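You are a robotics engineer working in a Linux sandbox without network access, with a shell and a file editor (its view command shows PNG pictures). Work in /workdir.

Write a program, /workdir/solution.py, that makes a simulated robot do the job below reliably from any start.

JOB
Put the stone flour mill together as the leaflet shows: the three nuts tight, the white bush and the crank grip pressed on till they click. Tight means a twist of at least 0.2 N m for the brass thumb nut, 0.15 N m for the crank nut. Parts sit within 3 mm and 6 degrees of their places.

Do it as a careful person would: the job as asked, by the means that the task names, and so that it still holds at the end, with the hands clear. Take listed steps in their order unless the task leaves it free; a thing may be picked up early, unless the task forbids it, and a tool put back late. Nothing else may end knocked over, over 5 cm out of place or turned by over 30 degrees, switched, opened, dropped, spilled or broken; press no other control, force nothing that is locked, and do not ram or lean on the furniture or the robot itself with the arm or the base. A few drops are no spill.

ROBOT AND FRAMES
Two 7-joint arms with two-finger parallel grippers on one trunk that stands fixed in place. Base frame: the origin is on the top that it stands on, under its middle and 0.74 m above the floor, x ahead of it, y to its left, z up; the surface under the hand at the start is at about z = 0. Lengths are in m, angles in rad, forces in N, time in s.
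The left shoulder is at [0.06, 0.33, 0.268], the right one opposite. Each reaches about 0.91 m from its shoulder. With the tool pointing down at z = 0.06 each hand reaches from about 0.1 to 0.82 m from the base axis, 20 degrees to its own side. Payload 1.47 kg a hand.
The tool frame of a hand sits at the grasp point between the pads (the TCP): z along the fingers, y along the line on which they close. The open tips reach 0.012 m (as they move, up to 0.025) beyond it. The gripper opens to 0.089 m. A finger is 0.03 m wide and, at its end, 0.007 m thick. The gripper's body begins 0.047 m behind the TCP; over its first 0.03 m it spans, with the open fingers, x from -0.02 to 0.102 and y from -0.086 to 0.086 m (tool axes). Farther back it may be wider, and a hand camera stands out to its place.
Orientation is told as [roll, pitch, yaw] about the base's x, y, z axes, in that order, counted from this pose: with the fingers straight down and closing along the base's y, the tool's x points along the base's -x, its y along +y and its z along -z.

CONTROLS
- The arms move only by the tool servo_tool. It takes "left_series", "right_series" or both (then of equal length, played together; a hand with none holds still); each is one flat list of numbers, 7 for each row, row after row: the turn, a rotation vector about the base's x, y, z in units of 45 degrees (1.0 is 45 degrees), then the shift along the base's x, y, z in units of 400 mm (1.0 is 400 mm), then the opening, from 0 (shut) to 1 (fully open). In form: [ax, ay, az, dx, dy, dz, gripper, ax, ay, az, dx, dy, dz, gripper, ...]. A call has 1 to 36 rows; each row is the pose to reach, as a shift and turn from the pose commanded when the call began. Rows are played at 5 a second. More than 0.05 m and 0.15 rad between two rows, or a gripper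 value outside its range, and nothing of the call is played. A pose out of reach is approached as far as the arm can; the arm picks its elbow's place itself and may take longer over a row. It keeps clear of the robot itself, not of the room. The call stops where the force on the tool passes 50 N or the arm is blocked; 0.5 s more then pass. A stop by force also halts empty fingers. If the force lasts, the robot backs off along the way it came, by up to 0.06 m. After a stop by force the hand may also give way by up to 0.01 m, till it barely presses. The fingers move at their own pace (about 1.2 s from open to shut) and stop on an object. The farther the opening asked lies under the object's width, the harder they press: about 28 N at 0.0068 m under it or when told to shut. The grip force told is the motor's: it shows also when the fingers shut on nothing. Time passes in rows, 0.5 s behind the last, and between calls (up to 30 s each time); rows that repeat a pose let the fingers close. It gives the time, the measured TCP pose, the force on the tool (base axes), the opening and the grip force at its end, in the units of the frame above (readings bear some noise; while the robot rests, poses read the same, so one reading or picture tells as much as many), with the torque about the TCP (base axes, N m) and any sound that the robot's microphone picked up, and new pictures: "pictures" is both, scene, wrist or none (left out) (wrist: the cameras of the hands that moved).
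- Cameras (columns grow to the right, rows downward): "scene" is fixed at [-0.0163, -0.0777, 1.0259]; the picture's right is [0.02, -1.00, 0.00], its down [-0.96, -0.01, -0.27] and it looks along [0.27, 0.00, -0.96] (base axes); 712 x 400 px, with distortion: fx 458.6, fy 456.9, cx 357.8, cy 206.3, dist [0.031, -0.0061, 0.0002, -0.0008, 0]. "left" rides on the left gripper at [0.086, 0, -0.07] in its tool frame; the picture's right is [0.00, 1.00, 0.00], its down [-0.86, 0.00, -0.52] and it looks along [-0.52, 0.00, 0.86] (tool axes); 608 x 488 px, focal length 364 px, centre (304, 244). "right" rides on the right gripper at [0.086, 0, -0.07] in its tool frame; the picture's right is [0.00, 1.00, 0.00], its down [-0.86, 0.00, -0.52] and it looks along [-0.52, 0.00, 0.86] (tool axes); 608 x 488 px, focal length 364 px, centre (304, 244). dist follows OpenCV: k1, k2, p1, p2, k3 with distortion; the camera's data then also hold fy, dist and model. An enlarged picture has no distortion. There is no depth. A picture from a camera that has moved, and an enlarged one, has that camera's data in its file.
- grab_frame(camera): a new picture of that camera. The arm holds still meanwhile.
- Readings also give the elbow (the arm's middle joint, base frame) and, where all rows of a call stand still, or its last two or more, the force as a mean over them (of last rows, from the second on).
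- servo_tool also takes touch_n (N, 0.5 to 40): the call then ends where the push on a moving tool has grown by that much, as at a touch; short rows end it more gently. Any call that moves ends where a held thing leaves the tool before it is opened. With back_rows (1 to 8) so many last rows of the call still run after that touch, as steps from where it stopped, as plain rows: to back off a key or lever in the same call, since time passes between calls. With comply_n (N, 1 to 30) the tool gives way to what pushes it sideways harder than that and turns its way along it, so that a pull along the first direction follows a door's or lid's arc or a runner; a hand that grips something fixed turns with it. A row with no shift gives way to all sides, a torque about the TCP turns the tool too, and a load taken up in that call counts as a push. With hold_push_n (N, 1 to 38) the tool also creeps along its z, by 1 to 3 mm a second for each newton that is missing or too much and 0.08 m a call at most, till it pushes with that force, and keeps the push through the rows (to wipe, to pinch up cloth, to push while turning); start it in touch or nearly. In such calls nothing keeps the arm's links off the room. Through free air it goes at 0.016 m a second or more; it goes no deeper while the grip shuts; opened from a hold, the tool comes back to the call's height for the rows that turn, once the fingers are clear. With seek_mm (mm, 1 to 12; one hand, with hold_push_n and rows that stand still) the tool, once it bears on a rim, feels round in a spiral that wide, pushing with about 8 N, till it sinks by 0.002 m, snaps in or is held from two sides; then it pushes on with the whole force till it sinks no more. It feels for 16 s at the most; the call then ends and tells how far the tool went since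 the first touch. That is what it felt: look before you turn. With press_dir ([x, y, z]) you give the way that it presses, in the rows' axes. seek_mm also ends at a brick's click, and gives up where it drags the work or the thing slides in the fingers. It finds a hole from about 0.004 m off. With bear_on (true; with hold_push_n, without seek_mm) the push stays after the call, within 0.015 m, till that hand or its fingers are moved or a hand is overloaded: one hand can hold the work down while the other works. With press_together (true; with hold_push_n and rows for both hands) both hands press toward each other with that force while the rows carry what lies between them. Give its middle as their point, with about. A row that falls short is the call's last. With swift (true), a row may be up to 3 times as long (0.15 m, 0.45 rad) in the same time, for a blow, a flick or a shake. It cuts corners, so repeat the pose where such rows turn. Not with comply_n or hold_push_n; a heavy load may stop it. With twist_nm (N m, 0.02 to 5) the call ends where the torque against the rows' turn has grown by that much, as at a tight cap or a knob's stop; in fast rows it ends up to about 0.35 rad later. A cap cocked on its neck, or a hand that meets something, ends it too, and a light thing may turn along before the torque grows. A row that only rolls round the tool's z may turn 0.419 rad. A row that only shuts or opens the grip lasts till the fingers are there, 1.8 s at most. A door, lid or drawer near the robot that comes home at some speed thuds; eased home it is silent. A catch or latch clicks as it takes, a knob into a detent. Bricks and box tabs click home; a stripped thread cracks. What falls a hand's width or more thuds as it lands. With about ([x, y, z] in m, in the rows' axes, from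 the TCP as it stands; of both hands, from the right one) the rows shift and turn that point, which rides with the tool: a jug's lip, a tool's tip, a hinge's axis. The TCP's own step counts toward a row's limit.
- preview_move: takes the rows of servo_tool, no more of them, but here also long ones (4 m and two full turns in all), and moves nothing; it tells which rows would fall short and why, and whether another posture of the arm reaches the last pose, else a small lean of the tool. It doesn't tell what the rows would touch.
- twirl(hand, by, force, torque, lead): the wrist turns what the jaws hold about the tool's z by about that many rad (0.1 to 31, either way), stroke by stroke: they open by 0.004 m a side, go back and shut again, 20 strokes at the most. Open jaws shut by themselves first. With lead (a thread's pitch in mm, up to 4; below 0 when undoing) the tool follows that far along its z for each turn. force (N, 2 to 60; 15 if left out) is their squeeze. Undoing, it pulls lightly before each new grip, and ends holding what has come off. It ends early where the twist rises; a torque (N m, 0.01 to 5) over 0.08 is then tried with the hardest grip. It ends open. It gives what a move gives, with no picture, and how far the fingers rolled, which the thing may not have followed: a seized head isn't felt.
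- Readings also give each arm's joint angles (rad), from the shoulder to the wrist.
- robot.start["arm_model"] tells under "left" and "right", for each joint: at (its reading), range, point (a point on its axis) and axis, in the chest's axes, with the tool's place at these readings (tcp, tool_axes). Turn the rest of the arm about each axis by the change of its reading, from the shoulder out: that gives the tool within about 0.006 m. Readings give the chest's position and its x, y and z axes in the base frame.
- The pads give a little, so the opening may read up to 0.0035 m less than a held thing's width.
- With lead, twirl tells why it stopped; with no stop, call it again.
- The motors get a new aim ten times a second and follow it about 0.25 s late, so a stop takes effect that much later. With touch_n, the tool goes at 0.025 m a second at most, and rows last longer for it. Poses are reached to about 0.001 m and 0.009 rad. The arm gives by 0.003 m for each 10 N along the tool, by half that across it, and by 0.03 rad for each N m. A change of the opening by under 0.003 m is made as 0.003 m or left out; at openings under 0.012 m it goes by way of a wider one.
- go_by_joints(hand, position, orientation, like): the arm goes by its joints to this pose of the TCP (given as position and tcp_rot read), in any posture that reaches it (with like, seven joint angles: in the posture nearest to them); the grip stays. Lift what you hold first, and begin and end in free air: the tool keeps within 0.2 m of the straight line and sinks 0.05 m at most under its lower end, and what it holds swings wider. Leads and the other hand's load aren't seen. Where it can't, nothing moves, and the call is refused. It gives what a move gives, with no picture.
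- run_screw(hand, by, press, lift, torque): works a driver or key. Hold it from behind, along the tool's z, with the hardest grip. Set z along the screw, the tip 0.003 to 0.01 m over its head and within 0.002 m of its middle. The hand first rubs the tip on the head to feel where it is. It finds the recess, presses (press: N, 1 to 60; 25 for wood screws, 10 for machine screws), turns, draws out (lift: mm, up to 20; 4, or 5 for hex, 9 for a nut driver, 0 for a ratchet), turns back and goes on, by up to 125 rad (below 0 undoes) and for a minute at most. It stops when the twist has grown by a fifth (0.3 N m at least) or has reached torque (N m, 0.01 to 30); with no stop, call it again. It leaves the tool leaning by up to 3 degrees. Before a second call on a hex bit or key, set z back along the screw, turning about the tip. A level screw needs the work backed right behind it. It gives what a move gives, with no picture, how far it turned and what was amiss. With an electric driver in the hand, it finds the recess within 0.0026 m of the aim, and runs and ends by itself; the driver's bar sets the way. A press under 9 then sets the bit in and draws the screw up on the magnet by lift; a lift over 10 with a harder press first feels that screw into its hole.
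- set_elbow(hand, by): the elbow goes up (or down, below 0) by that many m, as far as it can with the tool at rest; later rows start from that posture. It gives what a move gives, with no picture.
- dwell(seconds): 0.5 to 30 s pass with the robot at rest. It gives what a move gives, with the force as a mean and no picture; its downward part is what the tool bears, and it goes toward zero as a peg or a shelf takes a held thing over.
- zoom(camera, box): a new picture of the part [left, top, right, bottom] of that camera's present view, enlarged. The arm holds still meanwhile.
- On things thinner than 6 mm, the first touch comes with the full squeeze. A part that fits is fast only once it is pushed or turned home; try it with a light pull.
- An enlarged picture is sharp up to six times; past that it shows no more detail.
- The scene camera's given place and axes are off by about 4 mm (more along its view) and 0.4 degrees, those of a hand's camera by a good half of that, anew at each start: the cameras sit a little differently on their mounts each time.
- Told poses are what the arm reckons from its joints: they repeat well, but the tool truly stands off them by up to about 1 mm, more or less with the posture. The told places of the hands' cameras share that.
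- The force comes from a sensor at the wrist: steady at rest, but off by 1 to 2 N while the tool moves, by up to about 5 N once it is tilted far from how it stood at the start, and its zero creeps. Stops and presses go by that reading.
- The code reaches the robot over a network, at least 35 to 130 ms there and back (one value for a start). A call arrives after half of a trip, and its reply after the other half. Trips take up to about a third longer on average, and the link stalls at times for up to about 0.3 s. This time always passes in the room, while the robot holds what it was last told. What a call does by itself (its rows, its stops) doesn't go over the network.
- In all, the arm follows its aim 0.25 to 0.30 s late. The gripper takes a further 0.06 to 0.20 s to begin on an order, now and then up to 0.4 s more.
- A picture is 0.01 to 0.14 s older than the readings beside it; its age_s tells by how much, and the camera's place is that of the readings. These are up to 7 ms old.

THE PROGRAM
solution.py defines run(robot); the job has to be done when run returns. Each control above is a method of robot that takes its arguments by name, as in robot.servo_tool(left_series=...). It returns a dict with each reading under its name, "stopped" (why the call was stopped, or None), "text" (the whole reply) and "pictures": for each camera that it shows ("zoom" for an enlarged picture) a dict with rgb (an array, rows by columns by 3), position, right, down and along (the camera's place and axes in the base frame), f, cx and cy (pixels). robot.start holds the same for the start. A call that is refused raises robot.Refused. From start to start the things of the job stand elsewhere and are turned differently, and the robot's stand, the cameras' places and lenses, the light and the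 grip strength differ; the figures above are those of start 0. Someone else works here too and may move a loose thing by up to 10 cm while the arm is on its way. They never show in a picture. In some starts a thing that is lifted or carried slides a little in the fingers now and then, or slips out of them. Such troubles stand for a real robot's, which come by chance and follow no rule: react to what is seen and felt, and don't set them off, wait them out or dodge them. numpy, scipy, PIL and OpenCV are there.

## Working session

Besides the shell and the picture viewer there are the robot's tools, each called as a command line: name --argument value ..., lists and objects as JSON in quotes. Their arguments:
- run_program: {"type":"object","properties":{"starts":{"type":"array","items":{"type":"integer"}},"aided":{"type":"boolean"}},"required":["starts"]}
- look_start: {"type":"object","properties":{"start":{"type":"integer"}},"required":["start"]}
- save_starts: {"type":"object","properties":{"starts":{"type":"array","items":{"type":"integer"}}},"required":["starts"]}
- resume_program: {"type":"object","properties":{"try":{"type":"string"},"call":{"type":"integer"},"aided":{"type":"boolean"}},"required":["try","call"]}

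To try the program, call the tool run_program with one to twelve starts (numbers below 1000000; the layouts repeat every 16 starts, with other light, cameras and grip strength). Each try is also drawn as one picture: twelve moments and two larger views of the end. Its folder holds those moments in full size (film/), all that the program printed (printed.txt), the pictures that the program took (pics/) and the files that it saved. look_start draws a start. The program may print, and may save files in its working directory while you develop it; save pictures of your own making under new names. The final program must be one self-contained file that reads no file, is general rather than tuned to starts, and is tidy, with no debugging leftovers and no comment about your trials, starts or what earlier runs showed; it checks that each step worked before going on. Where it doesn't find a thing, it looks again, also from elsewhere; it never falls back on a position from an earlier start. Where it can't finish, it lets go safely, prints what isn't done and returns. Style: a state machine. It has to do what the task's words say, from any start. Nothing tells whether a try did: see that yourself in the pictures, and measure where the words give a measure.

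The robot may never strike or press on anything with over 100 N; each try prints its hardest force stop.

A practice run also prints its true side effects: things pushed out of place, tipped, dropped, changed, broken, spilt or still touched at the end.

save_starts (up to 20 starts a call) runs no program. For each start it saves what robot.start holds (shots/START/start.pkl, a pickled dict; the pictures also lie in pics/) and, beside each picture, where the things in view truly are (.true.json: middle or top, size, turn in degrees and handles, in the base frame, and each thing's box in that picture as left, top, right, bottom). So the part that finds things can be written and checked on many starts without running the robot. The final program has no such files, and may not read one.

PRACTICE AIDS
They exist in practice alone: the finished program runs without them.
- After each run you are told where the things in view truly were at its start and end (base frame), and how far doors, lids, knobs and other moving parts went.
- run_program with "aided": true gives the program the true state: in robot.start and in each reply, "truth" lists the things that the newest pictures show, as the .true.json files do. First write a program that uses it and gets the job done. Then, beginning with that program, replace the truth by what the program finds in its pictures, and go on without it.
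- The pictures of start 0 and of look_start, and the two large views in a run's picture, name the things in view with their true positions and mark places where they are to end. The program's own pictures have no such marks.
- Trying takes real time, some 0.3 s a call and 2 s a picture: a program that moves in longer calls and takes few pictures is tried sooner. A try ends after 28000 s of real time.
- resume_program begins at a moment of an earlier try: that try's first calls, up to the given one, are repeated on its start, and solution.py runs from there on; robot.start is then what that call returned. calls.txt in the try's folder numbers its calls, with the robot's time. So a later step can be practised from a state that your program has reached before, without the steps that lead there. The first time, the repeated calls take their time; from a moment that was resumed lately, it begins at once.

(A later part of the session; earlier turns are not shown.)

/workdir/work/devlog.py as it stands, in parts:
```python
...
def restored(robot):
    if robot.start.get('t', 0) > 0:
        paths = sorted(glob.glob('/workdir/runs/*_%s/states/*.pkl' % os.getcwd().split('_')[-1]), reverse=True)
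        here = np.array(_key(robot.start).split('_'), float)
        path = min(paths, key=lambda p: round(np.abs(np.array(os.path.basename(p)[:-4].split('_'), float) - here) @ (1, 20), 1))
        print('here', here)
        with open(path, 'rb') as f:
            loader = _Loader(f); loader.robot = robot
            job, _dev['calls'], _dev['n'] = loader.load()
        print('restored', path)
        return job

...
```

```bash
cd /workdir/work; grep "##" /workdir/runs/036_start*/log.txt | sed 's#/workdir/runs/##' | cut -c1-260 | head -150
```

```text
036_start0/log.txt:  ## locate (was 180) brass nut mine [427.28 174.12   8.5 ] lean 180 | true ([0.075, -0.087, 0.009], 0, [0.0, 0.017])
036_start0/log.txt:  ## locate (was 180) brass nut mine [392.12 218.92   8.5 ] lean 180 | true ([0.075, -0.087, 0.009], 0, [0.0, 0.017])
036_start0/log.txt:  ## set down brass nut mine [395.48 282.06  12.35] lean 90 | true ([0.075, -0.087, 0.009], 0, [0.0, 0.017])
036_start0/log.txt:  ## locate (was 90) brass nut mine [396.83 281.93  12.35] lean 90 | true ([0.075, -0.087, 0.009], 0, [0.0, 0.017])
036_start0/log.txt:  ## locate (was 90) brass nut mine [396.43 281.08  12.35] lean 90 | true ([0.075, -0.087, 0.009], 0, [0.0, 0.017])
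036_start0/log.txt:  ## set down brass nut mine [616.91 295.14   8.5 ] lean 0 | true ([0.075, -0.087, 0.009], 0, [0.0, 0.017])
036_start0/log.txt:  ## locate (was 0) brass nut mine [617.07 295.25   8.5 ] lean 0 | true ([0.075, -0.087, 0.009], 0, [0.0, 0.017])
036_start0/log.txt:  ## locate (was 0) brass nut mine [ 74.88 -86.94   8.5 ] lean 0 | true ([0.075, -0.087, 0.009], 0, [0.0, 0.017])
036_start0/log.txt:  ## RESULT brass nut ok setbacks 3 rounds 7
036_start0/log.txt:  ## locate (was 70) hopper mine [ 404.48 -284.94   24.92] lean 70 | true ([0.404, -0.285, 0.026], 70, [-0.013, 0.064])
036_start0/log.txt:  ## set down hopper mine [ 393.11 -294.93   28.  ] lean 0 | true ([0.393, -0.296, 0.028], 0, [0.0, 0.056])
036_start0/log.txt:  ## locate (was 0) hopper mine [ 392.68 -295.08   28.  ] lean 0 | true ([0.393, -0.296, 0.028], 0, [0.0, 0.056])
036_start0/log.txt:  ## locate (was 0) hopper mine [ 392.88 -295.78   28.  ] lean 0 | true ([0.393, -0.296, 0.028], 0, [0.0, 0.056])
036_start0/log.txt:  ## RESULT hopper ok setbacks 2 rounds 4
036_start0/log.txt:  ## locate (was 0) shaft mine [382.25 126.18  62.85] lean 0 | true ([0.346, 0.115, 0.007], 90, [-0.003, 0.017])
036_start0/log.txt:  ## locate (was 90) shaft mine [345.49 115.27   7.  ] lean 90 | true ([0.346, 0.115, 0.007], 90, [-0.003, 0.017])
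036_start0/log.txt:  ## set down shaft mine [311.96 152.07   7.  ] lean 90 | true ([0.312, 0.152, 0.007], 90, [-0.003, 0.017])
036_start0/log.txt:  ## locate (was 90) shaft mine [312.38 152.97   7.  ] lean 90 | true ([0.312, 0.152, 0.007], 90, [-0.003, 0.017])
036_start0/log.txt:  ## set down shaft mine [456.8  -71.47  56.85] lean 0 | true ([0.456, -0.072, 0.057], 0, [0.0, 0.115])
036_start0/log.txt:  ## locate (was 0) shaft mine [456.   -71.21  56.85] lean 0 | true ([0.456, -0.072, 0.057], 0, [0.0, 0.115])
036_start0/log.txt:  ## RESULT shaft ok setbacks 3 rounds 5
036_start0/log.txt:  ## locate (was 0) spring mine [249.4  139.03   6.6 ] lean 90 | true ([0.248, 0.14, 0.007], 90, [-0.003, 0.016])
036_start0/log.txt:  ## locate (was 90) spring mine [248.35 139.6    6.6 ] lean 90 | true ([0.248, 0.14, 0.007], 90, [-0.003, 0.016])
036_start0/log.txt:  ## locate (was 90) spring mine [249.27 139.72   6.6 ] lean 90 | true ([0.248, 0.14, 0.007], 90, [-0.003, 0.016])
036_start0/log.txt:  ## set down spring mine [632.59 166.44   6.75] lean 0 | true ([0.632, 0.167, 0.008], 0, [0.0, 0.017])
036_start0/log.txt:  ## locate (was 0) spring mine [632.3  167.71   6.75] lean 0 | true ([0.632, 0.167, 0.008], 0, [0.0, 0.017])
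036_start0/log.txt:  ## locate (was 0) spring mine [632.29 167.47   6.75] lean 0 | true ([0.632, 0.167, 0.008], 0, [0.0, 0.017])
036_start0/log.txt:  ## RESULT spring ok setbacks 2 rounds 6
036_start0/log.txt:  ## locate (was 0) lid mine [ 291.29 -284.07    6.95] lean 0 | true ([0.291, -0.284, 0.007], 0, [0.0, 0.014])
036_start0/log.txt:  ## RESULT lid ok setbacks 2 rounds 2
036_start0/log.txt:  ## locate (was 90) pillar mine [193.05 -67.92   8.75] lean 90 | true ([0.193, -0.067, 0.009], 90, [-0.001, 0.019])
036_start0/log.txt:  ## locate (was 90) pillar mine [192.07 -66.8    8.75] lean 90 | true ([0.193, -0.067, 0.009], 90, [-0.001, 0.019])
036_start0/log.txt:  ## locate (was 90) pillar mine [192.77 -67.66   8.75] lean 90 | true ([0.193, -0.067, 0.009], 90, [-0.001, 0.019])
036_start0/log.txt:  ## locate (was 90) pillar mine [191.96 -65.77   8.75] lean 90 | true ([0.193, -0.067, 0.009], 90, [-0.001, 0.019])
036_start0/log.txt:  ## locate (was 90) pillar mine [192.51 -67.19   8.75] lean 90 | true ([0.193, -0.067, 0.009], 90, [-0.001, 0.019])
036_start0/log.txt:  ## set down pillar mine [184.68 168.04  26.5 ] lean 0 | true ([0.185, 0.168, 0.027], 180, [0.0, 0.053])
036_start0/log.txt:  ## locate (was 0) pillar mine [184.42 167.86  26.5 ] lean 0 | true ([0.185, 0.168, 0.027], 180, [0.0, 0.053])
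036_start0/log.txt:  ## locate (was 0) pillar mine [ 320.3  -136.02   26.5 ] lean 0 | true ([0.32, -0.136, 0.027], 0, [0.0, 0.053])
036_start0/log.txt:  ## RESULT pillar ok setbacks 2 rounds 8
036_start1/log.txt:  ## locate (was 90) crank nut mine [471.79 -99.33  13.3 ] lean 90 | true None
036_start1/log.txt:  ## set down crank nut mine [ 475.92 -105.54    8.6 ] lean 0 | true None
036_start1/log.txt:  ## locate (was 0) crank nut mine [ 477.11 -105.14    8.6 ] lean 0 | true None
036_start1/log.txt:  ## locate (was 0) crank nut mine [ 476.17 -106.01    8.6 ] lean 0 | true None
036_start1/log.txt:  ## RESULT crank nut ok setbacks 2 rounds 4
036_start1/log.txt:  ## locate (was 0) crank mine [349.64 160.91   5.02] lean 168 | true ([0.349, 0.162, 0.005], 167, [-0.018, 0.028])
036_start1/log.txt:  ## locate (was 168) crank mine [349.39 160.7    5.02] lean 168 | true ([0.349, 0.162, 0.005], 167, [-0.018, 0.028])
036_start1/log.txt:  ## set down crank mine [392.16 200.02   5.02] lean 168 | true ([0.392, 0.2, 0.005], 167, [-0.018, 0.028])
036_start1/log.txt:  ## locate (was 168) crank mine [391.77 199.39   5.02] lean 168 | true ([0.392, 0.2, 0.005], 167, [-0.018, 0.028])
036_start1/log.txt:  ## locate (was 168) crank mine [391.7  200.13   5.02] lean 168 | true ([0.392, 0.2, 0.005], 167, [-0.018, 0.028])
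036_start1/log.txt:  ## set down crank mine [408.61 215.61   5.02] lean 168 | true ([0.409, 0.216, 0.005], 167, [-0.018, 0.028])
036_start1/log.txt:  ## locate (was 168) crank mine [408.79 215.1    5.02] lean 168 | true ([0.409, 0.216, 0.005], 167, [-0.018, 0.028])
036_start1/log.txt:  ## locate (was 168) crank mine [408.95 215.4    5.02] lean 168 | true ([0.409, 0.216, 0.005], 167, [-0.018, 0.028])
036_start1/log.txt:  ## set down crank mine [424.19 248.2    5.02] lean 168 | true ([0.424, 0.249, 0.005], 167, [-0.018, 0.028])
036_start1/log.txt:  ## locate (was 168) crank mine [424.78 248.74   5.02] lean 168 | true ([0.424, 0.249, 0.005], 167, [-0.018, 0.028])
036_start1/log.txt:  ## locate (was 168) crank mine [423.8  248.3    5.02] lean 168 | true ([0.424, 0.249, 0.005], 167, [-0.018, 0.028])
036_start1/log.txt:  ## locate (was 168) crank mine [424.39 248.43   5.02] lean 168 | true ([0.424, 0.249, 0.005], 167, [-0.018, 0.028])
036_start1/log.txt:  ## set down crank mine [424.34 247.87   5.02] lean 168 | true ([0.424, 0.248, 0.005], 167, [-0.018, 0.028])
036_start1/log.txt:  ## locate (was 168) crank mine [424.56 248.2    5.02] lean 168 | true ([0.424, 0.248, 0.005], 167, [-0.018, 0.028])
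036_start1/log.txt:  ## locate (was 168) crank mine [423.62 246.75   5.02] lean 168 | true ([0.424, 0.248, 0.005], 167, [-0.018, 0.028])
036_start1/log.txt:  ## locate (was 168) crank mine [424.12 248.12   5.02] lean 168 | true ([0.424, 0.248, 0.005], 167, [-0.018, 0.028])
036_start1/log.txt:  ## set down crank mine [424.38 247.36   5.02] lean 168 | true ([0.424, 0.247, 0.005], 167, [-0.018, 0.028])
036_start1/log.txt:  ## locate (was 168) crank mine [424.12 246.68   5.02] lean 168 | true ([0.424, 0.247, 0.005], 167, [-0.018, 0.028])
036_start1/log.txt:  ## RESULT crank WORN
036_start1/log.txt:  ## RESULT runner stone NO WAY
036_start1/log.txt:  ## locate (was 180) brass nut mine [343.2  190.56   8.5 ] lean 180 | true ([0.342, 0.192, 0.009], 180, [0.0, 0.017])
036_start1/log.txt:  ## set down brass nut mine [ 248.   -136.     12.35] lean 90 | true ([0.265, -0.141, 0.009], 0, [0.0, 0.017])
036_start1/log.txt:  ## locate (was 0) brass nut mine [ 264.28 -142.33    8.5 ] lean 0 | true ([0.265, -0.141, 0.009], 0, [0.0, 0.017])
036_start1/log.txt:  ## RESULT brass nut ok setbacks 3 rounds 3
036_start1/log.txt:  ## locate (was 70) hopper mine [582.6  165.23  24.92] lean 69 | true ([0.583, 0.167, 0.026], 70, [-0.023, 0.074])
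036_start1/log.txt:  ## set down hopper mine [632.91 169.77  28.  ] lean 0 | true ([0.633, 0.171, 0.028], 0, [0.0, 0.056])
036_start1/log.txt:  ## locate (was 0) hopper mine [633.47 169.81  28.  ] lean 0 | true ([0.633, 0.171, 0.028], 0, [0.0, 0.056])
036_start1/log.txt:  ## locate (was 0) hopper mine [632.85 169.54  28.  ] lean 0 | true ([0.633, 0.171, 0.028], 0, [0.0, 0.056])
036_start1/log.txt:  ## RESULT hopper ok setbacks 2 rounds 4
036_start10/log.txt:  ## locate (was 90) pillar mine [ 303.79 -153.48    8.75] lean 90 | true ([0.305, -0.154, 0.009], 90, [0.0, 0.018])
036_start10/log.txt:  ## set down pillar mine [ 312.62 -168.01    8.75] lean 90 | true ([0.313, -0.168, 0.009], 90, [0.0, 0.017])
036_start10/log.txt:  ## locate (was 90) pillar mine [ 312.4  -167.67    8.75] lean 90 | true ([0.313, -0.168, 0.009], 90, [0.0, 0.017])
036_start10/log.txt:  ## locate (was 90) pillar mine [ 312.78 -168.13    8.75] lean 90 | true ([0.313, -0.168, 0.009], 90, [0.0, 0.017])
036_start10/log.txt:  ## set down pillar mine [ 376.98 -103.68    8.75] lean 90 | true ([0.377, -0.104, 0.009], 90, [0.0, 0.017])
036_start10/log.txt:  ## locate (was 90) pillar mine [ 376.99 -103.68    8.75] lean 90 | true ([0.377, -0.104, 0.009], 90, [0.0, 0.017])
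036_start10/log.txt:  ## locate (was 90) pillar mine [ 377.   -103.24    8.75] lean 90 | true ([0.377, -0.104, 0.009], 90, [0.0, 0.017])
036_start10/log.txt:  ## locate (was 90) pillar mine [ 376.84 -103.56    8.75] lean 90 | true ([0.377, -0.104, 0.009], 90, [0.0, 0.017])
036_start10/log.txt:  ## set down pillar mine [ 376.2  -103.93    8.75] lean 90 | true ([0.376, -0.104, 0.009], 90, [0.0, 0.017])
036_start10/log.txt:  ## locate (was 90) pillar mine [ 376.73 -103.69    8.75] lean 90 | true ([0.376, -0.104, 0.009], 90, [0.0, 0.017])
036_start10/log.txt:  ## locate (was 90) pillar mine [ 375.81 -104.02    8.75] lean 90 | true ([0.376, -0.104, 0.009], 90, [0.0, 0.017])
036_start10/log.txt:  ## set down pillar mine [ 376.57 -103.07    8.75] lean 90 | true ([0.377, -0.104, 0.009], 90, [0.0, 0.017])
036_start10/log.txt:  ## locate (was 90) pillar mine [ 377.03 -102.62    8.75] lean 90 | true ([0.377, -0.104, 0.009], 90, [0.0, 0.017])
036_start10/log.txt:  ## locate (was 90) pillar mine [ 376.08 -103.86    8.75] lean 90 | true ([0.377, -0.104, 0.009], 90, [0.0, 0.017])
036_start10/log.txt:  ## set down pillar mine [ 391.01 -136.42    8.75] lean 90 | true ([0.392, -0.136, 0.009], 90, [0.0, 0.017])
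036_start10/log.txt:  ## locate (was 90) pillar mine [ 391.42 -136.41    8.75] lean 90 | true ([0.392, -0.136, 0.009], 90, [0.0, 0.017])
036_start10/log.txt:  ## locate (was 90) pillar mine [ 391.84 -135.97    8.75] lean 90 | true ([0.392, -0.136, 0.009], 90, [0.0, 0.017])
036_start10/log.txt:  ## set down pillar mine [ 392.17 -136.11    8.75] lean 90 | true ([0.392, -0.136, 0.009], 90, [0.0, 0.017])
036_start10/log.txt:  ## locate (was 90) pillar mine [ 392.05 -135.42    8.75] lean 90 | true ([0.392, -0.136, 0.009], 90, [0.0, 0.017])
036_start10/log.txt:  ## locate (was 90) pillar mine [ 392.41 -135.88    8.75] lean 90 | true ([0.392, -0.136, 0.009], 90, [0.0, 0.017])
036_start10/log.txt:  ## locate (was 90) pillar mine [ 392.39 -136.38    8.75] lean 90 | true ([0.392, -0.136, 0.009], 90, [0.0, 0.017])
036_start10/log.txt:  ## set down pillar mine [552.52 168.46  26.5 ] lean 0 | true ([0.553, 0.168, 0.027], 0, [0.0, 0.053])
036_start10/log.txt:  ## locate (was 0) pillar mine [552.63 167.83  26.5 ] lean 0 | true ([0.553, 0.168, 0.027], 0, [0.0, 0.053])
036_start10/log.txt:  ## locate (was 0) pillar mine [289.06 178.23  26.5 ] lean 0 | true ([0.289, 0.178, 0.027], 0, [0.0, 0.053])
036_start10/log.txt:  ## RESULT pillar ok setbacks 3 rounds 18
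036_start10/log.txt:  ## locate (was 0) crank nut mine [433.37 324.27  13.3 ] lean 90 | true None
036_start10/log.txt:  ## locate (was 90) crank nut mine [433.03 324.28  13.3 ] lean 90 | true None
036_start10/log.txt:  ## locate (was 90) crank nut mine [432.68 324.29  13.3 ] lean 90 | true None
036_start10/log.txt:  ## locate (was 90) crank nut mine [432.68 324.29  13.3 ] lean 90 | true None
036_start10/log.txt:  ## locate (was 0) crank nut mine [436.43 326.42  13.3 ] lean 90 | true None
036_start10/log.txt:  ## locate (was 90) crank nut mine [433.09 325.24  13.3 ] lean 90 | true None
036_start10/log.txt:  ## locate (was 90) crank nut mine [438.63 327.63  13.3 ] lean 90 | true None
036_start10/log.txt:  ## locate (was 90) crank nut mine [434.02 324.65  13.3 ] lean 90 | true None
036_start10/log.txt:  ## locate (was 90) crank nut mine [438.61 327.78  13.3 ] lean 90 | true None
036_start10/log.txt:  ## locate (was 90) crank nut mine [433.96 326.03  13.3 ] lean 90 | true None
036_start10/log.txt:  ## locate (was 90) crank nut mine [433.04 323.53  13.3 ] lean 90 | true None
036_start10/log.txt:  ## locate (was 90) crank nut mine [433.07 324.03  13.3 ] lean 90 | true None
036_start10/log.txt:  ## locate (was 90) crank nut mine [433.07 324.03  13.3 ] lean 90 | true None
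036_start10/log.txt:  ## locate (was 0) crank nut mine [433.1  325.11  11.1 ] lean 39 | true None
036_start10/log.txt:  ## locate (was 39) crank nut mine [434.59 324.15  11.1 ] lean 39 | true None
036_start10/log.txt:  ## locate (was 39) crank nut mine [435.67 323.86  11.1 ] lean 39 | true None
036_start10/log.txt:  ## locate (was 39) crank nut mine [434.19 323.98  11.1 ] lean 39 | true None
036_start10/log.txt:  ## locate (was 39) crank nut mine [434.78 323.56  11.1 ] lean 39 | true None
036_start10/log.txt:  ## locate (was 39) crank nut mine [433.65 323.65  11.1 ] lean 39 | true None
036_start10/log.txt:  ## set down crank nut mine [442.9  310.58   8.6 ] lean 0 | true None
036_start10/log.txt:  ## locate (was 0) crank nut mine [441.88 311.58  11.1 ] lean 39 | true None
036_start10/log.txt:  ## locate (was 39) crank nut mine [443.91 310.17  11.1 ] lean 39 | true None
036_start10/log.txt:  ## locate (was 39) crank nut mine [444.06 309.36  11.1 ] lean 39 | true None
036_start10/log.txt:  ## locate (was 39) crank nut mine [443.02 308.41  11.1 ] lean 39 | true None
036_start10/log.txt:  ## set down crank nut mine [445.88 317.57   8.6 ] lean 0 | true None
036_start10/log.txt:  ## locate (was 0) crank nut mine [445.82 317.17   8.6 ] lean 0 | true None
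036_start10/log.txt:  ## locate (was 0) crank nut mine [445.76 317.73   8.6 ] lean 0 | true None
036_start10/log.txt:  ## RESULT crank nut ok setbacks 4 rounds 26
036_start10/log.txt:  ## locate (was 90) casing mine [253.18 286.07  29.7 ] lean 90 | true ([0.255, 0.286, 0.03], 90, [-0.008, 0.068])
036_start10/log.txt:  ## locate (was 90) casing mine [254.73 286.66  29.7 ] lean 90 | true ([0.255, 0.286, 0.03], 90, [-0.008, 0.068])
036_start10/log.txt:  ## set down casing mine [260.32 281.38  29.7 ] lean 90 | true ([0.26, 0.281, 0.03], 90, [-0.005, 0.065])
036_start10/log.txt:  ## locate (was 90) casing mine [260.21 281.27  29.7 ] lean 90 | true ([0.26, 0.281, 0.03], 90, [-0.005, 0.065])
036_start10/log.txt:  ## set down casing mine [ 247.56 -200.43   26.5 ] lean 0 | true ([0.249, -0.2, 0.055], 180, [0.029, 0.082])
036_start10/log.txt:  ## locate (was 0) casing mine [ 248.07 -200.19   26.5 ] lean 0 | true ([0.249, -0.2, 0.055], 180, [0.029, 0.082])
036_start10/log.txt:  ## locate (was 0) casing mine [ 248.59 -200.27   26.5 ] lean 0 | true ([0.249, -0.2, 0.055], 180, [0.029, 0.082])
036_start10/log.txt:  ## RESULT casing ok setbacks 2 rounds 6
036_start10/log.txt:  ## locate (was 0) runner stone mine [ 344.36 -189.09   10.  ] lean 0 | true ([0.455, -0.097, 0.01], 0, [0.0, 0.02])
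036_start10/log.txt:  ## locate (was 0) runner stone mine [ 344.36 -188.67   10.  ] lean 0 | true ([0.455, -0.097, 0.01], 0, [0.0, 0.02])
036_start10/log.txt:  ## RESULT runner stone ok setbacks 2 rounds 4
036_start13/log.txt:  ## locate (was 0) casing mine [360.55 240.48  26.5 ] lean 0 | true ([0.36, 0.241, 0.026], 0, [0.0, 0.053])
036_start13/log.txt:  ## set down casing mine [392.08 248.52  26.5 ] lean 0 | true ([0.392, 0.249, 0.026], 0, [0.0, 0.053])
036_start13/log.txt:  ## locate (was 90) spring mine [314.97 290.81   6.6 ] lean 90 | true ([0.316, 0.291, 0.007], 90, [0.0, 0.013])
036_start13/log.txt:  ## locate (was 90) spring mine [315.01 290.79   6.6 ] lean 90 | true ([0.316, 0.291, 0.007], 90, [0.0, 0.013])
036_start13/log.txt:  ## set down spring mine [263.99 248.2    6.6 ] lean 90 | true ([0.264, 0.248, 0.007], 90, [0.0, 0.013])
036_start13/log.txt:  ## locate (was 90) spring mine [265.15 248.45   6.6 ] lean 90 | true ([0.264, 0.248, 0.007], 90, [0.0, 0.013])
036_start13/log.txt:  ## locate (was 90) spring mine [263.99 248.7    6.6 ] lean 90 | true ([0.264, 0.248, 0.007], 90, [0.0, 0.013])
036_start13/log.txt:  ## locate (was 90) spring mine [264.53 248.14   6.6 ] lean 90 | true ([0.264, 0.248, 0.007], 90, [0.0, 0.013])
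036_start13/log.txt:  ## set down spring mine [247.64 279.47   6.6 ] lean 90 | true ([0.247, 0.279, 0.007], 90, [0.0, 0.013])
036_start13/log.txt:  ## locate (was 90) spring mine [247.9  279.05   6.6 ] lean 90 | true ([0.247, 0.279, 0.007], 90, [0.0, 0.013])
036_start13/log.txt:  ## locate (was 90) spring mine [247.98 279.27   6.6 ] lean 90 | true ([0.247, 0.279, 0.007], 90, [0.0, 0.013])
036_start13/log.txt:  ## set down spring mine [617.15 375.95   6.75] lean 0 | true ([0.616, 0.375, 0.008], 180, [0.0, 0.017])
036_start13/log.txt:  ## locate (was 0) spring mine [616.82 375.4    6.75] lean 0 | true ([0.616, 0.375, 0.008], 180, [0.0, 0.017])
```

```bash
cd /workdir/work; cat exp15.py; wc -l src/*.py
```

```text
# ---- experiment: throw parts down any way up, and let the job set them upright again
_LIMIT, _SURVEYS = 2700, 30
_TRUE = {'flour drawer': DRAWER, 'cork pad': CORK, 'bed stone': BED, 'stone spring': SPRING, 'runner stone': RUNNER, 'stone casing': CASING, 'mill pillar': PILLAR, 'mill bridge': BRIDGE,
         'grain hopper': HOPPER, 'hopper lid': LID, 'drive shaft': SHAFT, 'mill crank': CRANK, 'crank washer': WASHER, 'brass thumb nut': NUT, 'shaft bush': BUSH, 'crank nut': CRANK_NUT, 'crank grip': GRIP}
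class Spy(Counted):
    def __getattr__(self, name):
        call = Counted.__getattr__(self, name)
        def spied(**kw):
            reply = call(**kw); truth = reply.get('truth')
            if truth and name == 'zoom': _dev['truth'] = truth['things'] if isinstance(truth, dict) else truth
            return reply
        return spied
_counted_print = print
def print(*a, **k):
    if not (a and a[0] == '    !! call' and "'truth'" in a[-1][:10]): _counted_print(*a, **k)
def _tell(thing, tag):
    mine = [t for t in _dev.get('truth', []) if _TRUE.get(t['name'].rstrip(' 12')) is thing.kind]
    t = min(mine, key=lambda t: apart(t['centre'], thing.middle), default=None)
    print('  ##', tag, thing.kind.name, 'mine', thing.middle / MM, 'lean %.0f' % math.degrees(thing.pose.lean), '| true', t and (t['centre'], t['tilt'], t.get('foot_top_z')))
class Throw(Job):
    def __init__(self, robot, plan):
        super().__init__(robot); self.plan, self.target, self.throwing, self.rng = plan, None, False, np.random.default_rng(int(os.getcwd().split('start')[-1]))
    def choose(self):
        checkpoint(self)
        while True:
            if self.target is None:
                if not self.plan or time.time() - _T0 > _LIMIT - 300: return None
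                self.target, self.turn = self.plan.pop(0); self.step = step_of(self.target); self.throwing = True
                self.setbacks.clear(); self.rounds.clear()
            things = sorted((t for t in self.room.loose if t.kind is self.target), key=lambda t: (-t.stray, -attitude(t.pose)))
            self.rounds[self.step] += 1
            if not things or self.worn_out:
                print('  ## RESULT', self.target.name, 'LOST' if not things else 'WORN')
                if not things: return None
                self.target = None; continue
            thing = things[0]
            if self.throwing:
                spaces = self.planner.spaces((thing,)); picks = []
                for p in self.planner.picks(thing, spaces, self.target is not SHAFT):
                    tool = thing.pose @ p.grasp; pitch = math.asin(tool.R[2, 0])
                    if p.ease > 0.2 and p.hold is thing.kind.holds[0] and (abs(pitch) > 0.5) == (self.turn > 0.95):
                        way = -1 if pitch > 0.1 else 1
                        R = turned(way * self.turn * tool.R[:, 1]) @ thing.pose.R
                        picks.append(Errand(thing, p.arm, p.hold, p.grasp, resting(thing.kind, R).raised(0.03), p.ease, p.merit))
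                self.errand = picks and self.planner.put_away([p for arm in self.arms for p in [p for p in picks if p.arm is arm][:2]], spaces)
                if not self.errand: print('  ## no throw', self.target.name); self.target = None; continue
            else:
                self.errand = e = self.planner.toward(thing, spins(self.room.seat(self.step, BASE), self.step.period), self.step)
                if not e: print('  ## RESULT', self.target.name, 'NO WAY'); self.target = None; continue
                print('  errand', e.thing.kind.name, e.arm.side, e.thing.middle / MM, 'lean %.0f > %.0f' % (math.degrees(e.thing.pose.lean), math.degrees(e.rest.lean)), 'SEAT' if e.step else e.goal.p / MM, 'ease %.2f' % e.ease, 'w %.1f' % (e.hold.width / MM))
            return State.LOCATE
    def locate(self):
        thing = self.errand.thing; lean = thing.pose.lean
        nxt = super().locate()
        if not self.throwing: _tell(thing, 'locate (was %.0f)' % math.degrees(lean))
        if nxt is State.GRASP and self.errand.step:
            print('  ## RESULT', self.target.name, 'ok setbacks', self.setbacks[self.step], 'rounds', self.rounds[self.step]); self.target = None
            return State.CHOOSE
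        return nxt
    def set_down(self):
        if not self.throwing:
            thing = self.errand.thing; nxt = super().set_down(); _tell(thing, 'set down'); return nxt
        arm = self.errand.arm; self.throwing = False
        self.travel(arm, self.errand.goal @ arm.in_hand.inverse)
        arm.set_opening(OPEN); arm.move(arm.aim.raised(0.06)); arm.set_opening(0.0)
        raise Trouble('thrown')
def run(robot):
    robot = Spy(robot); job = restored(robot)
    if job: return job.run(State.CHOOSE)
    s = int(os.getcwd().split('start')[-1]) % 16; i = [0, 1, 2, 4, 5, 7, 8, 9, 10, 12, 13, 14].index(s)
    first = [(NUT, 1.6), (CRANK_NUT, 1.6), (BUSH, 1.6), (LID, 1.7), (NUT, 0.8), (HOPPER, 0.9), (CRANK_NUT, 0.9), (BUSH, 0.9), (PILLAR, 0.7), (HOPPER, 1.7), (SPRING, 0.9), (RUNNER, 1.6)]
    later = [(SHAFT, 0.5), (CRANK, 1.7), (CASING, 1.4), (BED, 1.6), (DRAWER, 1.7), (SHAFT, 0.9)]
    plan = [first[(i + 5 * k) % 12] for k in range(4)]; plan.insert(2, later[i % 6]); plan.append(first[(i + 20) % 12])
    seen = set(); plan = [p for p in plan if not (p[0] in seen or seen.add(p[0]))]
    Throw(robot, plan).run()
   276 src/a_geometry.py
   205 src/b_vision.py
   184 src/c_parts.py
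   283 src/d_arm.py
   283 src/e_room.py
   267 src/f_find.py
   366 src/g_plan.py
   638 src/h_job.py
     4 src/z_run.py
  2506 total
```

```bash
cd /workdir/work; grep -E "## (RESULT|no throw)" /workdir/runs/036_start*/log.txt | sed 's#/workdir/runs/036_##; s#/log.txt##' | cut -c1-120; for s in 7 9 10 12 14; do echo == $s; tail -n 4 /workdir/runs/036_start$s/log.txt | cut -c1-200; done
```

```text
start0:  ## RESULT brass nut ok setbacks 3 rounds 7
start0:  ## RESULT hopper ok setbacks 2 rounds 4
start0:  ## RESULT shaft ok setbacks 3 rounds 5
start0:  ## RESULT spring ok setbacks 2 rounds 6
start0:  ## RESULT lid ok setbacks 2 rounds 2
start0:  ## RESULT pillar ok setbacks 2 rounds 8
start1:  ## RESULT crank nut ok setbacks 2 rounds 4
start1:  ## RESULT crank WORN
start1:  ## RESULT runner stone NO WAY
start1:  ## RESULT brass nut ok setbacks 3 rounds 3
start1:  ## RESULT hopper ok setbacks 2 rounds 4
start10:  ## RESULT pillar ok setbacks 3 rounds 18
start10:  ## RESULT crank nut ok setbacks 4 rounds 26
start10:  ## RESULT casing ok setbacks 2 rounds 6
start10:  ## RESULT runner stone ok setbacks 2 rounds 4
start13:  ## RESULT spring ok setbacks 3 rounds 11
start13:  ## RESULT lid ok setbacks 3 rounds 5
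start13:  ## no throw drawer
start13:  ## RESULT pillar ok setbacks 3 rounds 6
start13:  ## RESULT crank nut ok setbacks 2 rounds 5
start14:  ## RESULT runner stone ok setbacks 2 rounds 7
start14:  ## RESULT brass nut ok setbacks 8 rounds 14
start2:  ## RESULT bush ok setbacks 2 rounds 5
start2:  ## RESULT casing ok setbacks 2 rounds 7
start2:  ## RESULT brass nut ok setbacks 2 rounds 6
start2:  ## RESULT hopper ok setbacks 2 rounds 4
start2:  ## RESULT spring ok setbacks 3 rounds 8
start4:  ## RESULT lid ok setbacks 3 rounds 3
start4:  ## RESULT pillar ok setbacks 2 rounds 7
start4:  ## RESULT bed stone ok setbacks 3 rounds 17
start4:  ## RESULT crank nut ok setbacks 2 rounds 10
start4:  ## RESULT runner stone ok setbacks 2 rounds 4
start5:  ## RESULT brass nut ok setbacks 2 rounds 6
start5:  ## RESULT hopper ok setbacks 2 rounds 4
start5:  ## RESULT drawer NO WAY
start5:  ## RESULT bush ok setbacks 5 rounds 9
start7:  ## RESULT hopper ok setbacks 2 rounds 4
start7:  ## RESULT spring ok setbacks 2 rounds 8
start8:  ## RESULT crank nut ok setbacks 2 rounds 2
start8:  ## RESULT runner stone ok setbacks 2 rounds 4
start8:  ## RESULT shaft ok setbacks 3 rounds 6
start8:  ## RESULT brass nut ok setbacks 4 rounds 7
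start8:  ## RESULT hopper ok setbacks 2 rounds 4
start8:  ## RESULT bush ok setbacks 3 rounds 9
start9:  ## RESULT bush ok setbacks 3 rounds 8
start9:  ## RESULT brass nut ok setbacks 2 rounds 4
start9:  ## RESULT crank ok setbacks 2 rounds 4
== 7
not done: the crank is not fitted
not done: the washer is not fitted
not done: the crank nut is not fitted
not done: the crank grip is not fitted
== 9
not done: the crank is not fitted
not done: the washer is not fitted
not done: the crank nut is not fitted
not done: the crank grip is not fitted
== 10
not done: the crank is not fitted
not done: the washer is not fitted
not done: the crank nut is not fitted
not done: the crank grip is not fitted
== 12
not done: the crank is not fitted
not done: the washer is not fitted
not done: the crank nut is not fitted
not done: the crank grip is not fitted
== 14
not done: the crank is not fitted
not done: the washer is not fitted
not done: the crank nut is not fitted
not done: the crank grip is not fitted
```

```bash
cd /workdir/work; cat src/h_job.py | head -330
```

```text
# ---------------------------------------------------------------- the state machine

SEATED = 1.8 * MM
CAUGHT = {State.TIGHTEN: 1.5 * MM, State.SQUEEZE: 10 * MM}
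GIVE = 0.15 * MM
CRANK_AND_GRIP = 46 * MM
PATIENCE = 12
STROKE = 4.8
ELBOW_OUT = 1.4
STATIONS = ((0.29, 0.66, 2), (0.30, 0.46, 3), (0.53, 0.48, 2), (0.56, 0.20, 2), (0.46, 0.05, 1), (0.30, 0.30, 1),
            (0.26, 0.14, 2), (0.20, 0.06, 1))
UNKNOWN_TABLE = [column(0.1, 0, 0.15, half=(0.15, 1)), column(0.55, 0, CLUTTER_TOP, half=(0.3, 1)),
                 column(0.78, 0, 1, half=(0.1, 1))]


def hover_over(tool, thing):
    return tool.raised(max(0.03, thing.top + 0.055 - tool.p[2]))


class Job:
    """Each state is a method that does its work and returns the next state."""

    def __init__(self, robot):
        self.robot = robot
        self.arms = [Arm(robot, side) for side in SIDES]
        self.room = Room(self.arms)
        self.planner = Planner(self.room)
        self.step = self.errand = self.sought = self.first_sight = None
        self.setbacks, self.rounds, self.jams = (collections.Counter() for _ in range(3))
        self.surveys = self.clicks_before = 0
        self.finished = False

    def run(self, state=State.SURVEY):
        while state:
            try:
                state = getattr(self, state.name.lower())()
            except (Trouble, self.robot.Refused) as trouble:
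                self.note_setback(f"could not {state.value}: {trouble}")
                state = {State.RECOVER: State.LEAVE, State.LEAVE: None}.get(state, State.RECOVER)

    def note_setback(self, text, weight=1):
        print(f"{self.step.kind.name if self.step else 'mill'}: {text}")
        self.setbacks[self.step] += weight

    @property
    def worn_out(self):
        return self.setbacks[self.step] + self.rounds[self.step] / 4 > PATIENCE

    @property
    def clicks(self):
        return sum(arm.clicks for arm in self.arms)

    # -- moving

    def travel(self, arm, goal):
        """Takes a hand and its load to a pose in free air."""
        if np.linalg.norm(goal.p - arm.aim.p) < 0.045 and goal.angle_to(arm.aim) < 0.3:
            there = arm.move(goal, 0.02)
        else:
            if abs(arm.joints[2]) > ELBOW_OUT:
                arm.move(arm.within_reach(Pose((*arm.aim.p[:2], 0.52), arm.aim.R)))
            points = hand_points(max(arm.width, arm.opening))
            if arm.load:
                points = np.vstack([points, arm.in_hand(part_points(arm.load.kind))])
            route = Space(self.room, arm, (arm.load,), self.room.other(arm).aim).route(goal, points)
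            there = route and self.follow(arm, *route, goal)
        if not there:
            if not arm.reply["stopped"]:
                self.room.denied.append((arm, goal))
            raise Trouble(f"the {arm.side} hand did not get there")

    @staticmethod
    def follow(arm, rise, swings, goal):
        def reach(pose):
            return np.linalg.norm(pose.p - arm.aim.p) < 2 * MM or arm.move(pose)

        return reach(rise) and all(itertools.starmap(arm.swing_to, swings)) and reach(goal)

    def park(self, arm):
        if apart(arm.tool.p, arm.parking.p) > 0.02:
            self.travel(arm, arm.parking)

    def take_over(self, arm):
        self.park(self.room.other(arm))
        self.planner.busy = arm

    def descend(self, arm, tool, opening):
        """Comes down to a pose with the jaws at an opening, ready to stop at a touch."""
        arm.opening, arm.retreat = opening, arm.aim
        legs = [(tool.raised(0.02), 0.02), (tool, 5 * MM)]
        arm.play([arm.aim] + path(arm.aim, legs), touch_n=8)
        if np.linalg.norm(arm.tool.p - tool.p) > 2.5 * MM:
            if self.setbacks[self.step]:
                self.room.denied.append((arm, tool))
            raise Trouble("something is in the fingers' way")

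    @staticmethod
    def let_go(arm, thing, opening):
        """Opens the jaws and rises to where the camera has the part in view."""
        arm.load, arm.retreat, arm.opening = None, None, opening
        arm.play([arm.aim] + path(arm.aim, [(arm.aim.raised(0.01), 0.01), (hover_over(arm.aim, thing), 0.025)]))

    # -- looking

    def measure(self, thing, guess, view, search):
        """Fits a part that rests on something to a close picture."""
        turns = np.radians(((-8, -4, 0, 4, 8) if search > 5 * MM else (-3, 0, 3)) if thing.period else (0,))
        freedom = Freedom((search, search, 0), (5 * MM, 5 * MM, 0, 0, 0, 0.1 if thing.period else 0),
                          [(0, 0, turn) for turn in turns])
        return fit_model(thing.kind.solids, guess, [view], freedom, self.room.bodies(thing))

    def sight(self, arm, thing, search, turns=(0.0,)):
        """Looks at a part, which may be turned by any of these angles; notes where it is,
        and tells whether it was there."""
        if thing.kind is CRANK and thing.pose.p[2] > BASE.height:
            return self.sight_crank(arm, thing)
        view, fits = arm.close_view(thing.corners, search + 2 * MM), []
        for turn in turns:
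            fit = self.measure(thing, thing.pose.spun(turn, thing.middle), view, search)
            fits.append((fit.share * (0.96 if turn else 1.0), fit))
        fit = max(fits, key=lambda pair: pair[0])[1]
        if not fit.seen:
            return False
        if thing.kind is BASE:
            self.room.move_mill(fit.pose)
        else:
            thing.pose = fit.pose
        return True

    def sight_crank(self, arm, crank):
        """Finds how the crank is turned on its shaft. Its end may hang a little till its nut is tight."""
        room = self.room
        hub = flat(*room.fitted(LID).pose.p[:2], step_of(CRANK).at[2], crank.pose.yaw)
        droops = (0.0,) if any(thing.kind is CRANK_NUT and thing.fast for thing in room.mill) else (0.0, 0.05, 0.1)
        for span in (0.24, math.pi):
            yaws = np.arange(-span, span, 0.02)
            view = arm.close_view(np.vstack([hub.spun(yaw)(CRANK.corners) for yaw in yaws]))
            turns = [turn_of(about_z(yaw) @ turned((0, droop, 0))) for yaw in yaws for droop in droops]
            spread = (2 * MM, 2 * MM, 0, *(0.003 + 0.2 * max(droops),) * 2, 0.1)
            freedom = Freedom((1.5 * MM, 1.5 * MM, 0), spread, turns, hub.R, np.zeros(3))
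            fit = fit_model(CRANK.solids, hub, [view], freedom, room.bodies(crank))
            if fit.seen and fit.share > 0.45:
                level_pose = flat(*fit.pose.p, fit.pose.yaw)
                for grip in (thing for thing in room.mill if thing.kind is GRIP):
                    grip.pose = level_pose @ crank.pose.inverse @ grip.pose
                crank.pose = level_pose
                return True
        return False

    def sight_twice(self, arm, thing):
        """Finds the place and the height of a part under the hand by looking at it from two sides."""
        across, targets, start = [], [], arm.aim
        for side in sorted((-1, 1), key=lambda side: side * arm.sign * arm.joints[6]):
            if arm.load:
                arm.move(start.shifted(side * 0.035 * start.R[:, 1]), 0.02)
            else:
                arm.wind_to(side * TURN / 4)
            search = 3 * MM if thing.kind is PIN else 6 * MM
            fit = self.measure(thing, thing.pose, arm.close_view(thing.corners, search + 2 * MM), search)
            if not fit.seen:
                raise Trouble(f"the {thing.kind.name} is not where it was")
            middle = fit.pose(thing.kind.middle)
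            ray = unit(middle - arm.tool(arm.mount.p))
            across.append(np.eye(3) - np.outer(ray, ray))
            targets.append(across[-1] @ middle)
        thing.pose = thing.pose.shifted(np.linalg.solve(sum(across), sum(targets)) - thing.middle)

    def identify(self, arm, thing):
        """Tells from close by which way up a stray part lies."""
        view, kind, fits = arm.close_view(thing.corners, 0.02), thing.kind, []
        for guise in (guise for guise in guises(kind, True) if guise.kind is kind):
            turns = [(0, 0, yaw) for yaw in np.arange(0, guise.period or 0.01, 2 * MM / extent(kind.solids)[1])]
            freedom = Freedom((10 * MM, 10 * MM, 0), (5 * MM, 5 * MM, 0, 0, 0, 0.1 * bool(guise.period)), turns)
            guess = guise.pose.shifted(thing.middle * (1, 1, 0))
            fits.append(fit_model(kind.solids, guess, [view], freedom, self.room.bodies(thing)))
        thing.pose = max((fit for fit in fits if fit.seen), key=lambda fit: fit.evidence, default=thing).pose
        thing.stray = False

    @staticmethod
    def measure_load(arm, view, guess, search=0.0):
        """Fits the held part, free to have slid and swung between the pads; the pose is in the tool's frame."""
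        kind = arm.load.kind
        turns = [(0, turn, 0) for turn in (np.linspace(-0.3, 0.3, 7) if search else (0,))]
        freedom = Freedom((search, 0, search), (3 * MM, 0.5 * MM, 3 * MM, 0.003, 0.1, 0.05 if kind.period else 0),
                          turns, arm.tool.R)
        fit = fit_model(kind.solids, arm.tool @ guess, [view], freedom)
        return Fit(arm.tool.inverse @ fit.pose, fit.share, fit.count)

    def mind_load(self, arm):
        """Tells whether the held part can be made out, and notes it if it has slid since it was taken.
        A picture tells little along its line of sight, so a shift that way counts for less."""
        if arm.width < self.errand.hold.width - 3 * MM:
            raise Trouble("it is no longer held")
        first, middle = self.first_sight, arm.load.kind.middle
        view = arm.close_view(arm.load.corners, 8 * MM)
        fit = self.measure_load(arm, view, first.pose)
        if fit.share < 0.85 * first.share:
            wide = self.measure_load(arm, view, first.pose, 8 * MM)
            fit = wide if wide.share > 1.15 * fit.share else fit
        if fit.share < 0.15:
            return False
        shift, ray = fit.pose(middle) - first.pose(middle), unit(first.pose(middle) - arm.mount.p)
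        if np.linalg.norm(shift - 0.75 * (shift @ ray) * ray) > 0.8 * MM or fit.pose.angle_to(first.pose) > 0.05:
            arm.in_hand = fit.pose @ first.pose.inverse @ arm.in_hand
            arm.load.pose, self.first_sight = arm.tool @ arm.in_hand, fit
        return True

    def lookout(self, arm, above, mate):
        """The pose next to this one from which the held part hides least of its mate."""
        space, choices = Space(self.room, arm), []
        for back, side in itertools.product((0, 0.015, 0.03, 0.045), (0, -0.025, 0.025)):
            tool = above.shifted(above.R @ (-back, side, 0))
            bodies = [(arm.load.kind.solids, tool @ arm.in_hand), *self.room.bodies(mate)]
            if space.comfort(tool) > 0 or back == side == 0:
                count = len(contour(mate.kind.solids, mate.pose, arm.view_of(arm.lens, tool), 3 * MM, bodies)[0])
                choices.append(((count + 20) * (1 - 5 * math.hypot(back, side)), tool))
        return max(choices, key=lambda choice: choice[0])[1]

    def goal(self, mate):
        """The errand's goal on the mill as that has last been seen."""
        seat, period = self.room.seat(self.step, mate), self.step.period
        turn = wrap(self.errand.goal.yaw - seat.yaw)
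        return seat.spun(turn - wrap(turn, period) if period else turn)

    def photograph(self, arm):
        """Shots from all over one side of the table, from other places each time."""
        self.take_over(arm)
        back, aside = 0.02 * (self.surveys % 3), 0.04 * (self.surveys % 2)
        stations = [hand_pose((x - back * (x > 0.4), arm.sign * (y + aside), 0.33 + 0.1 * bool(arm.load)),
                              arm.sign * quarters * TURN / 4, 0.35) for x, y, quarters in STATIONS]
        pictures = []
        for station in stations if apart(arm.aim.p, arm.parking.p) < 0.1 else stations[::-1]:
            if Space(self.room, arm).ease(station, hand_points(OPEN), 0.0) > 0:
                self.travel(arm, station)
                if not arm.load and arm.opening < OPEN:
                    arm.set_opening(OPEN)
                pictures.append((arm.picture(), arm.tool, np.vstack([each.spine for each in self.arms])))
        return arm.shots(pictures)

    # -- the states

    def survey(self):
        room, sought = self.room, self.sought
        room.clutter = UNKNOWN_TABLE
        order = sorted(self.arms, key=lambda arm: arm is not self.planner.busy)
        albums = [self.photograph(arm) for arm in order]
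        shots, held = albums[0] + albums[1], [arm.load for arm in self.arms]
        for thing in room.loose:
            if thing is sought or (thing not in held and sum(shot.sees_through(thing) for shot in shots) > 1):
                room.things.remove(thing)
        if sought and sought.kind is BASE:
            self.find_mill(shots)
        found = find_parts(room.missing, room.things, room, shots, 1.0, self.surveys > 0)
        if not self.surveys:
            for arm, album, tilt in zip(order, albums, camera_tilts(albums, found)):
                arm.mount = arm.mount @ tilt
                for shot in album:
                    shot.view.pose = shot.view.pose @ tilt
        room.add(found, shots)
        room.add(find_parts(room.missing, room.things, room, shots, 0.7, self.surveys > 0), shots)
        map_room(room, shots)
        self.sought, self.surveys = None, self.surveys + 1
        if room.missing:
            self.note_setback("not found: " + ", ".join(kind.name for kind in room.missing), 3)
            return State.LEAVE if self.worn_out else State.SURVEY
        return State.ALIGN if any(held) else State.CHOOSE

    def find_mill(self, shots):
        room = self.room
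        for base in find_parts([BASE], room.loose, room, shots, 0.7):
            room.move_mill(lettered_way(base, shots))

    def search(self):
        self.note_setback(f"the {self.sought.kind.name} is not where it was")
        self.room.doubts.append(Thing(self.sought.kind, self.sought.pose))
        return State.RECOVER if self.worn_out else State.SURVEY

    def choose(self):
        for self.step in LEAFLET:
            thing = self.room.done(self.step)
            if thing and (thing.fast or not self.step.fasten):
                continue
            self.rounds[self.step] += 1
            if self.worn_out:
                return State.LEAVE
            if thing:
                return self.step.fasten
            self.errand = self.planner.errand_for(self.step)
            if not self.errand:
                self.note_setback("found no way to bring it", 3)
                return State.SURVEY
            return State.LOCATE
        self.step = None
        return State.LEAVE if self.worn_out else State.FINISH

    def locate(self):
        errand = self.errand
        arm, thing, before = errand.arm, errand.thing, errand.thing.pose
        self.take_over(arm)
        if arm.opening > errand.hold.opening + 5 * MM:
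            arm.set_opening(errand.hold.opening)
        self.travel(arm, hover_over(thing.pose @ errand.grasp, thing))
        if thing.stray:
            self.identify(arm, thing)
        alike = {SIXTH: (-SIXTH / 3, SIXTH / 3), TURN: () if thing.kind is BASE else (math.pi,)}.get(thing.period, ())
        if not self.sight(arm, thing, 12 * MM, (0.0, *alike)):
            self.sought = thing
            return State.SEARCH
        moved = apart(before(thing.kind.middle), thing.middle) > 5 * MM or before.angle_to(thing.pose) > 0.1
        return State.CHOOSE if moved else State.GRASP

    def grasp(self):
        errand = self.errand
        arm, thing, hold = errand.arm, errand.thing, errand.hold
        self.descend(arm, thing.pose @ errand.grasp, hold.opening)
        arm.shut_on(hold.width)
        if thing.kind is BASE:
            return State.DRAG
        view = arm.close_view(thing.corners, 8 * MM)
        fit = self.measure(thing, thing.pose, view, 2 * MM)
        arm.load, arm.in_hand = thing, arm.tool.inverse @ (fit.pose if fit.seen else thing.pose)
        self.first_sight = self.measure_load(arm, view, arm.in_hand)
        if not arm.move(arm.aim.raised(0.035), 0.012):
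            raise Trouble("it did not come along")
        arm.retreat = None
        return State.ALIGN if errand.step else State.SET_DOWN

    def set_down(self):
```

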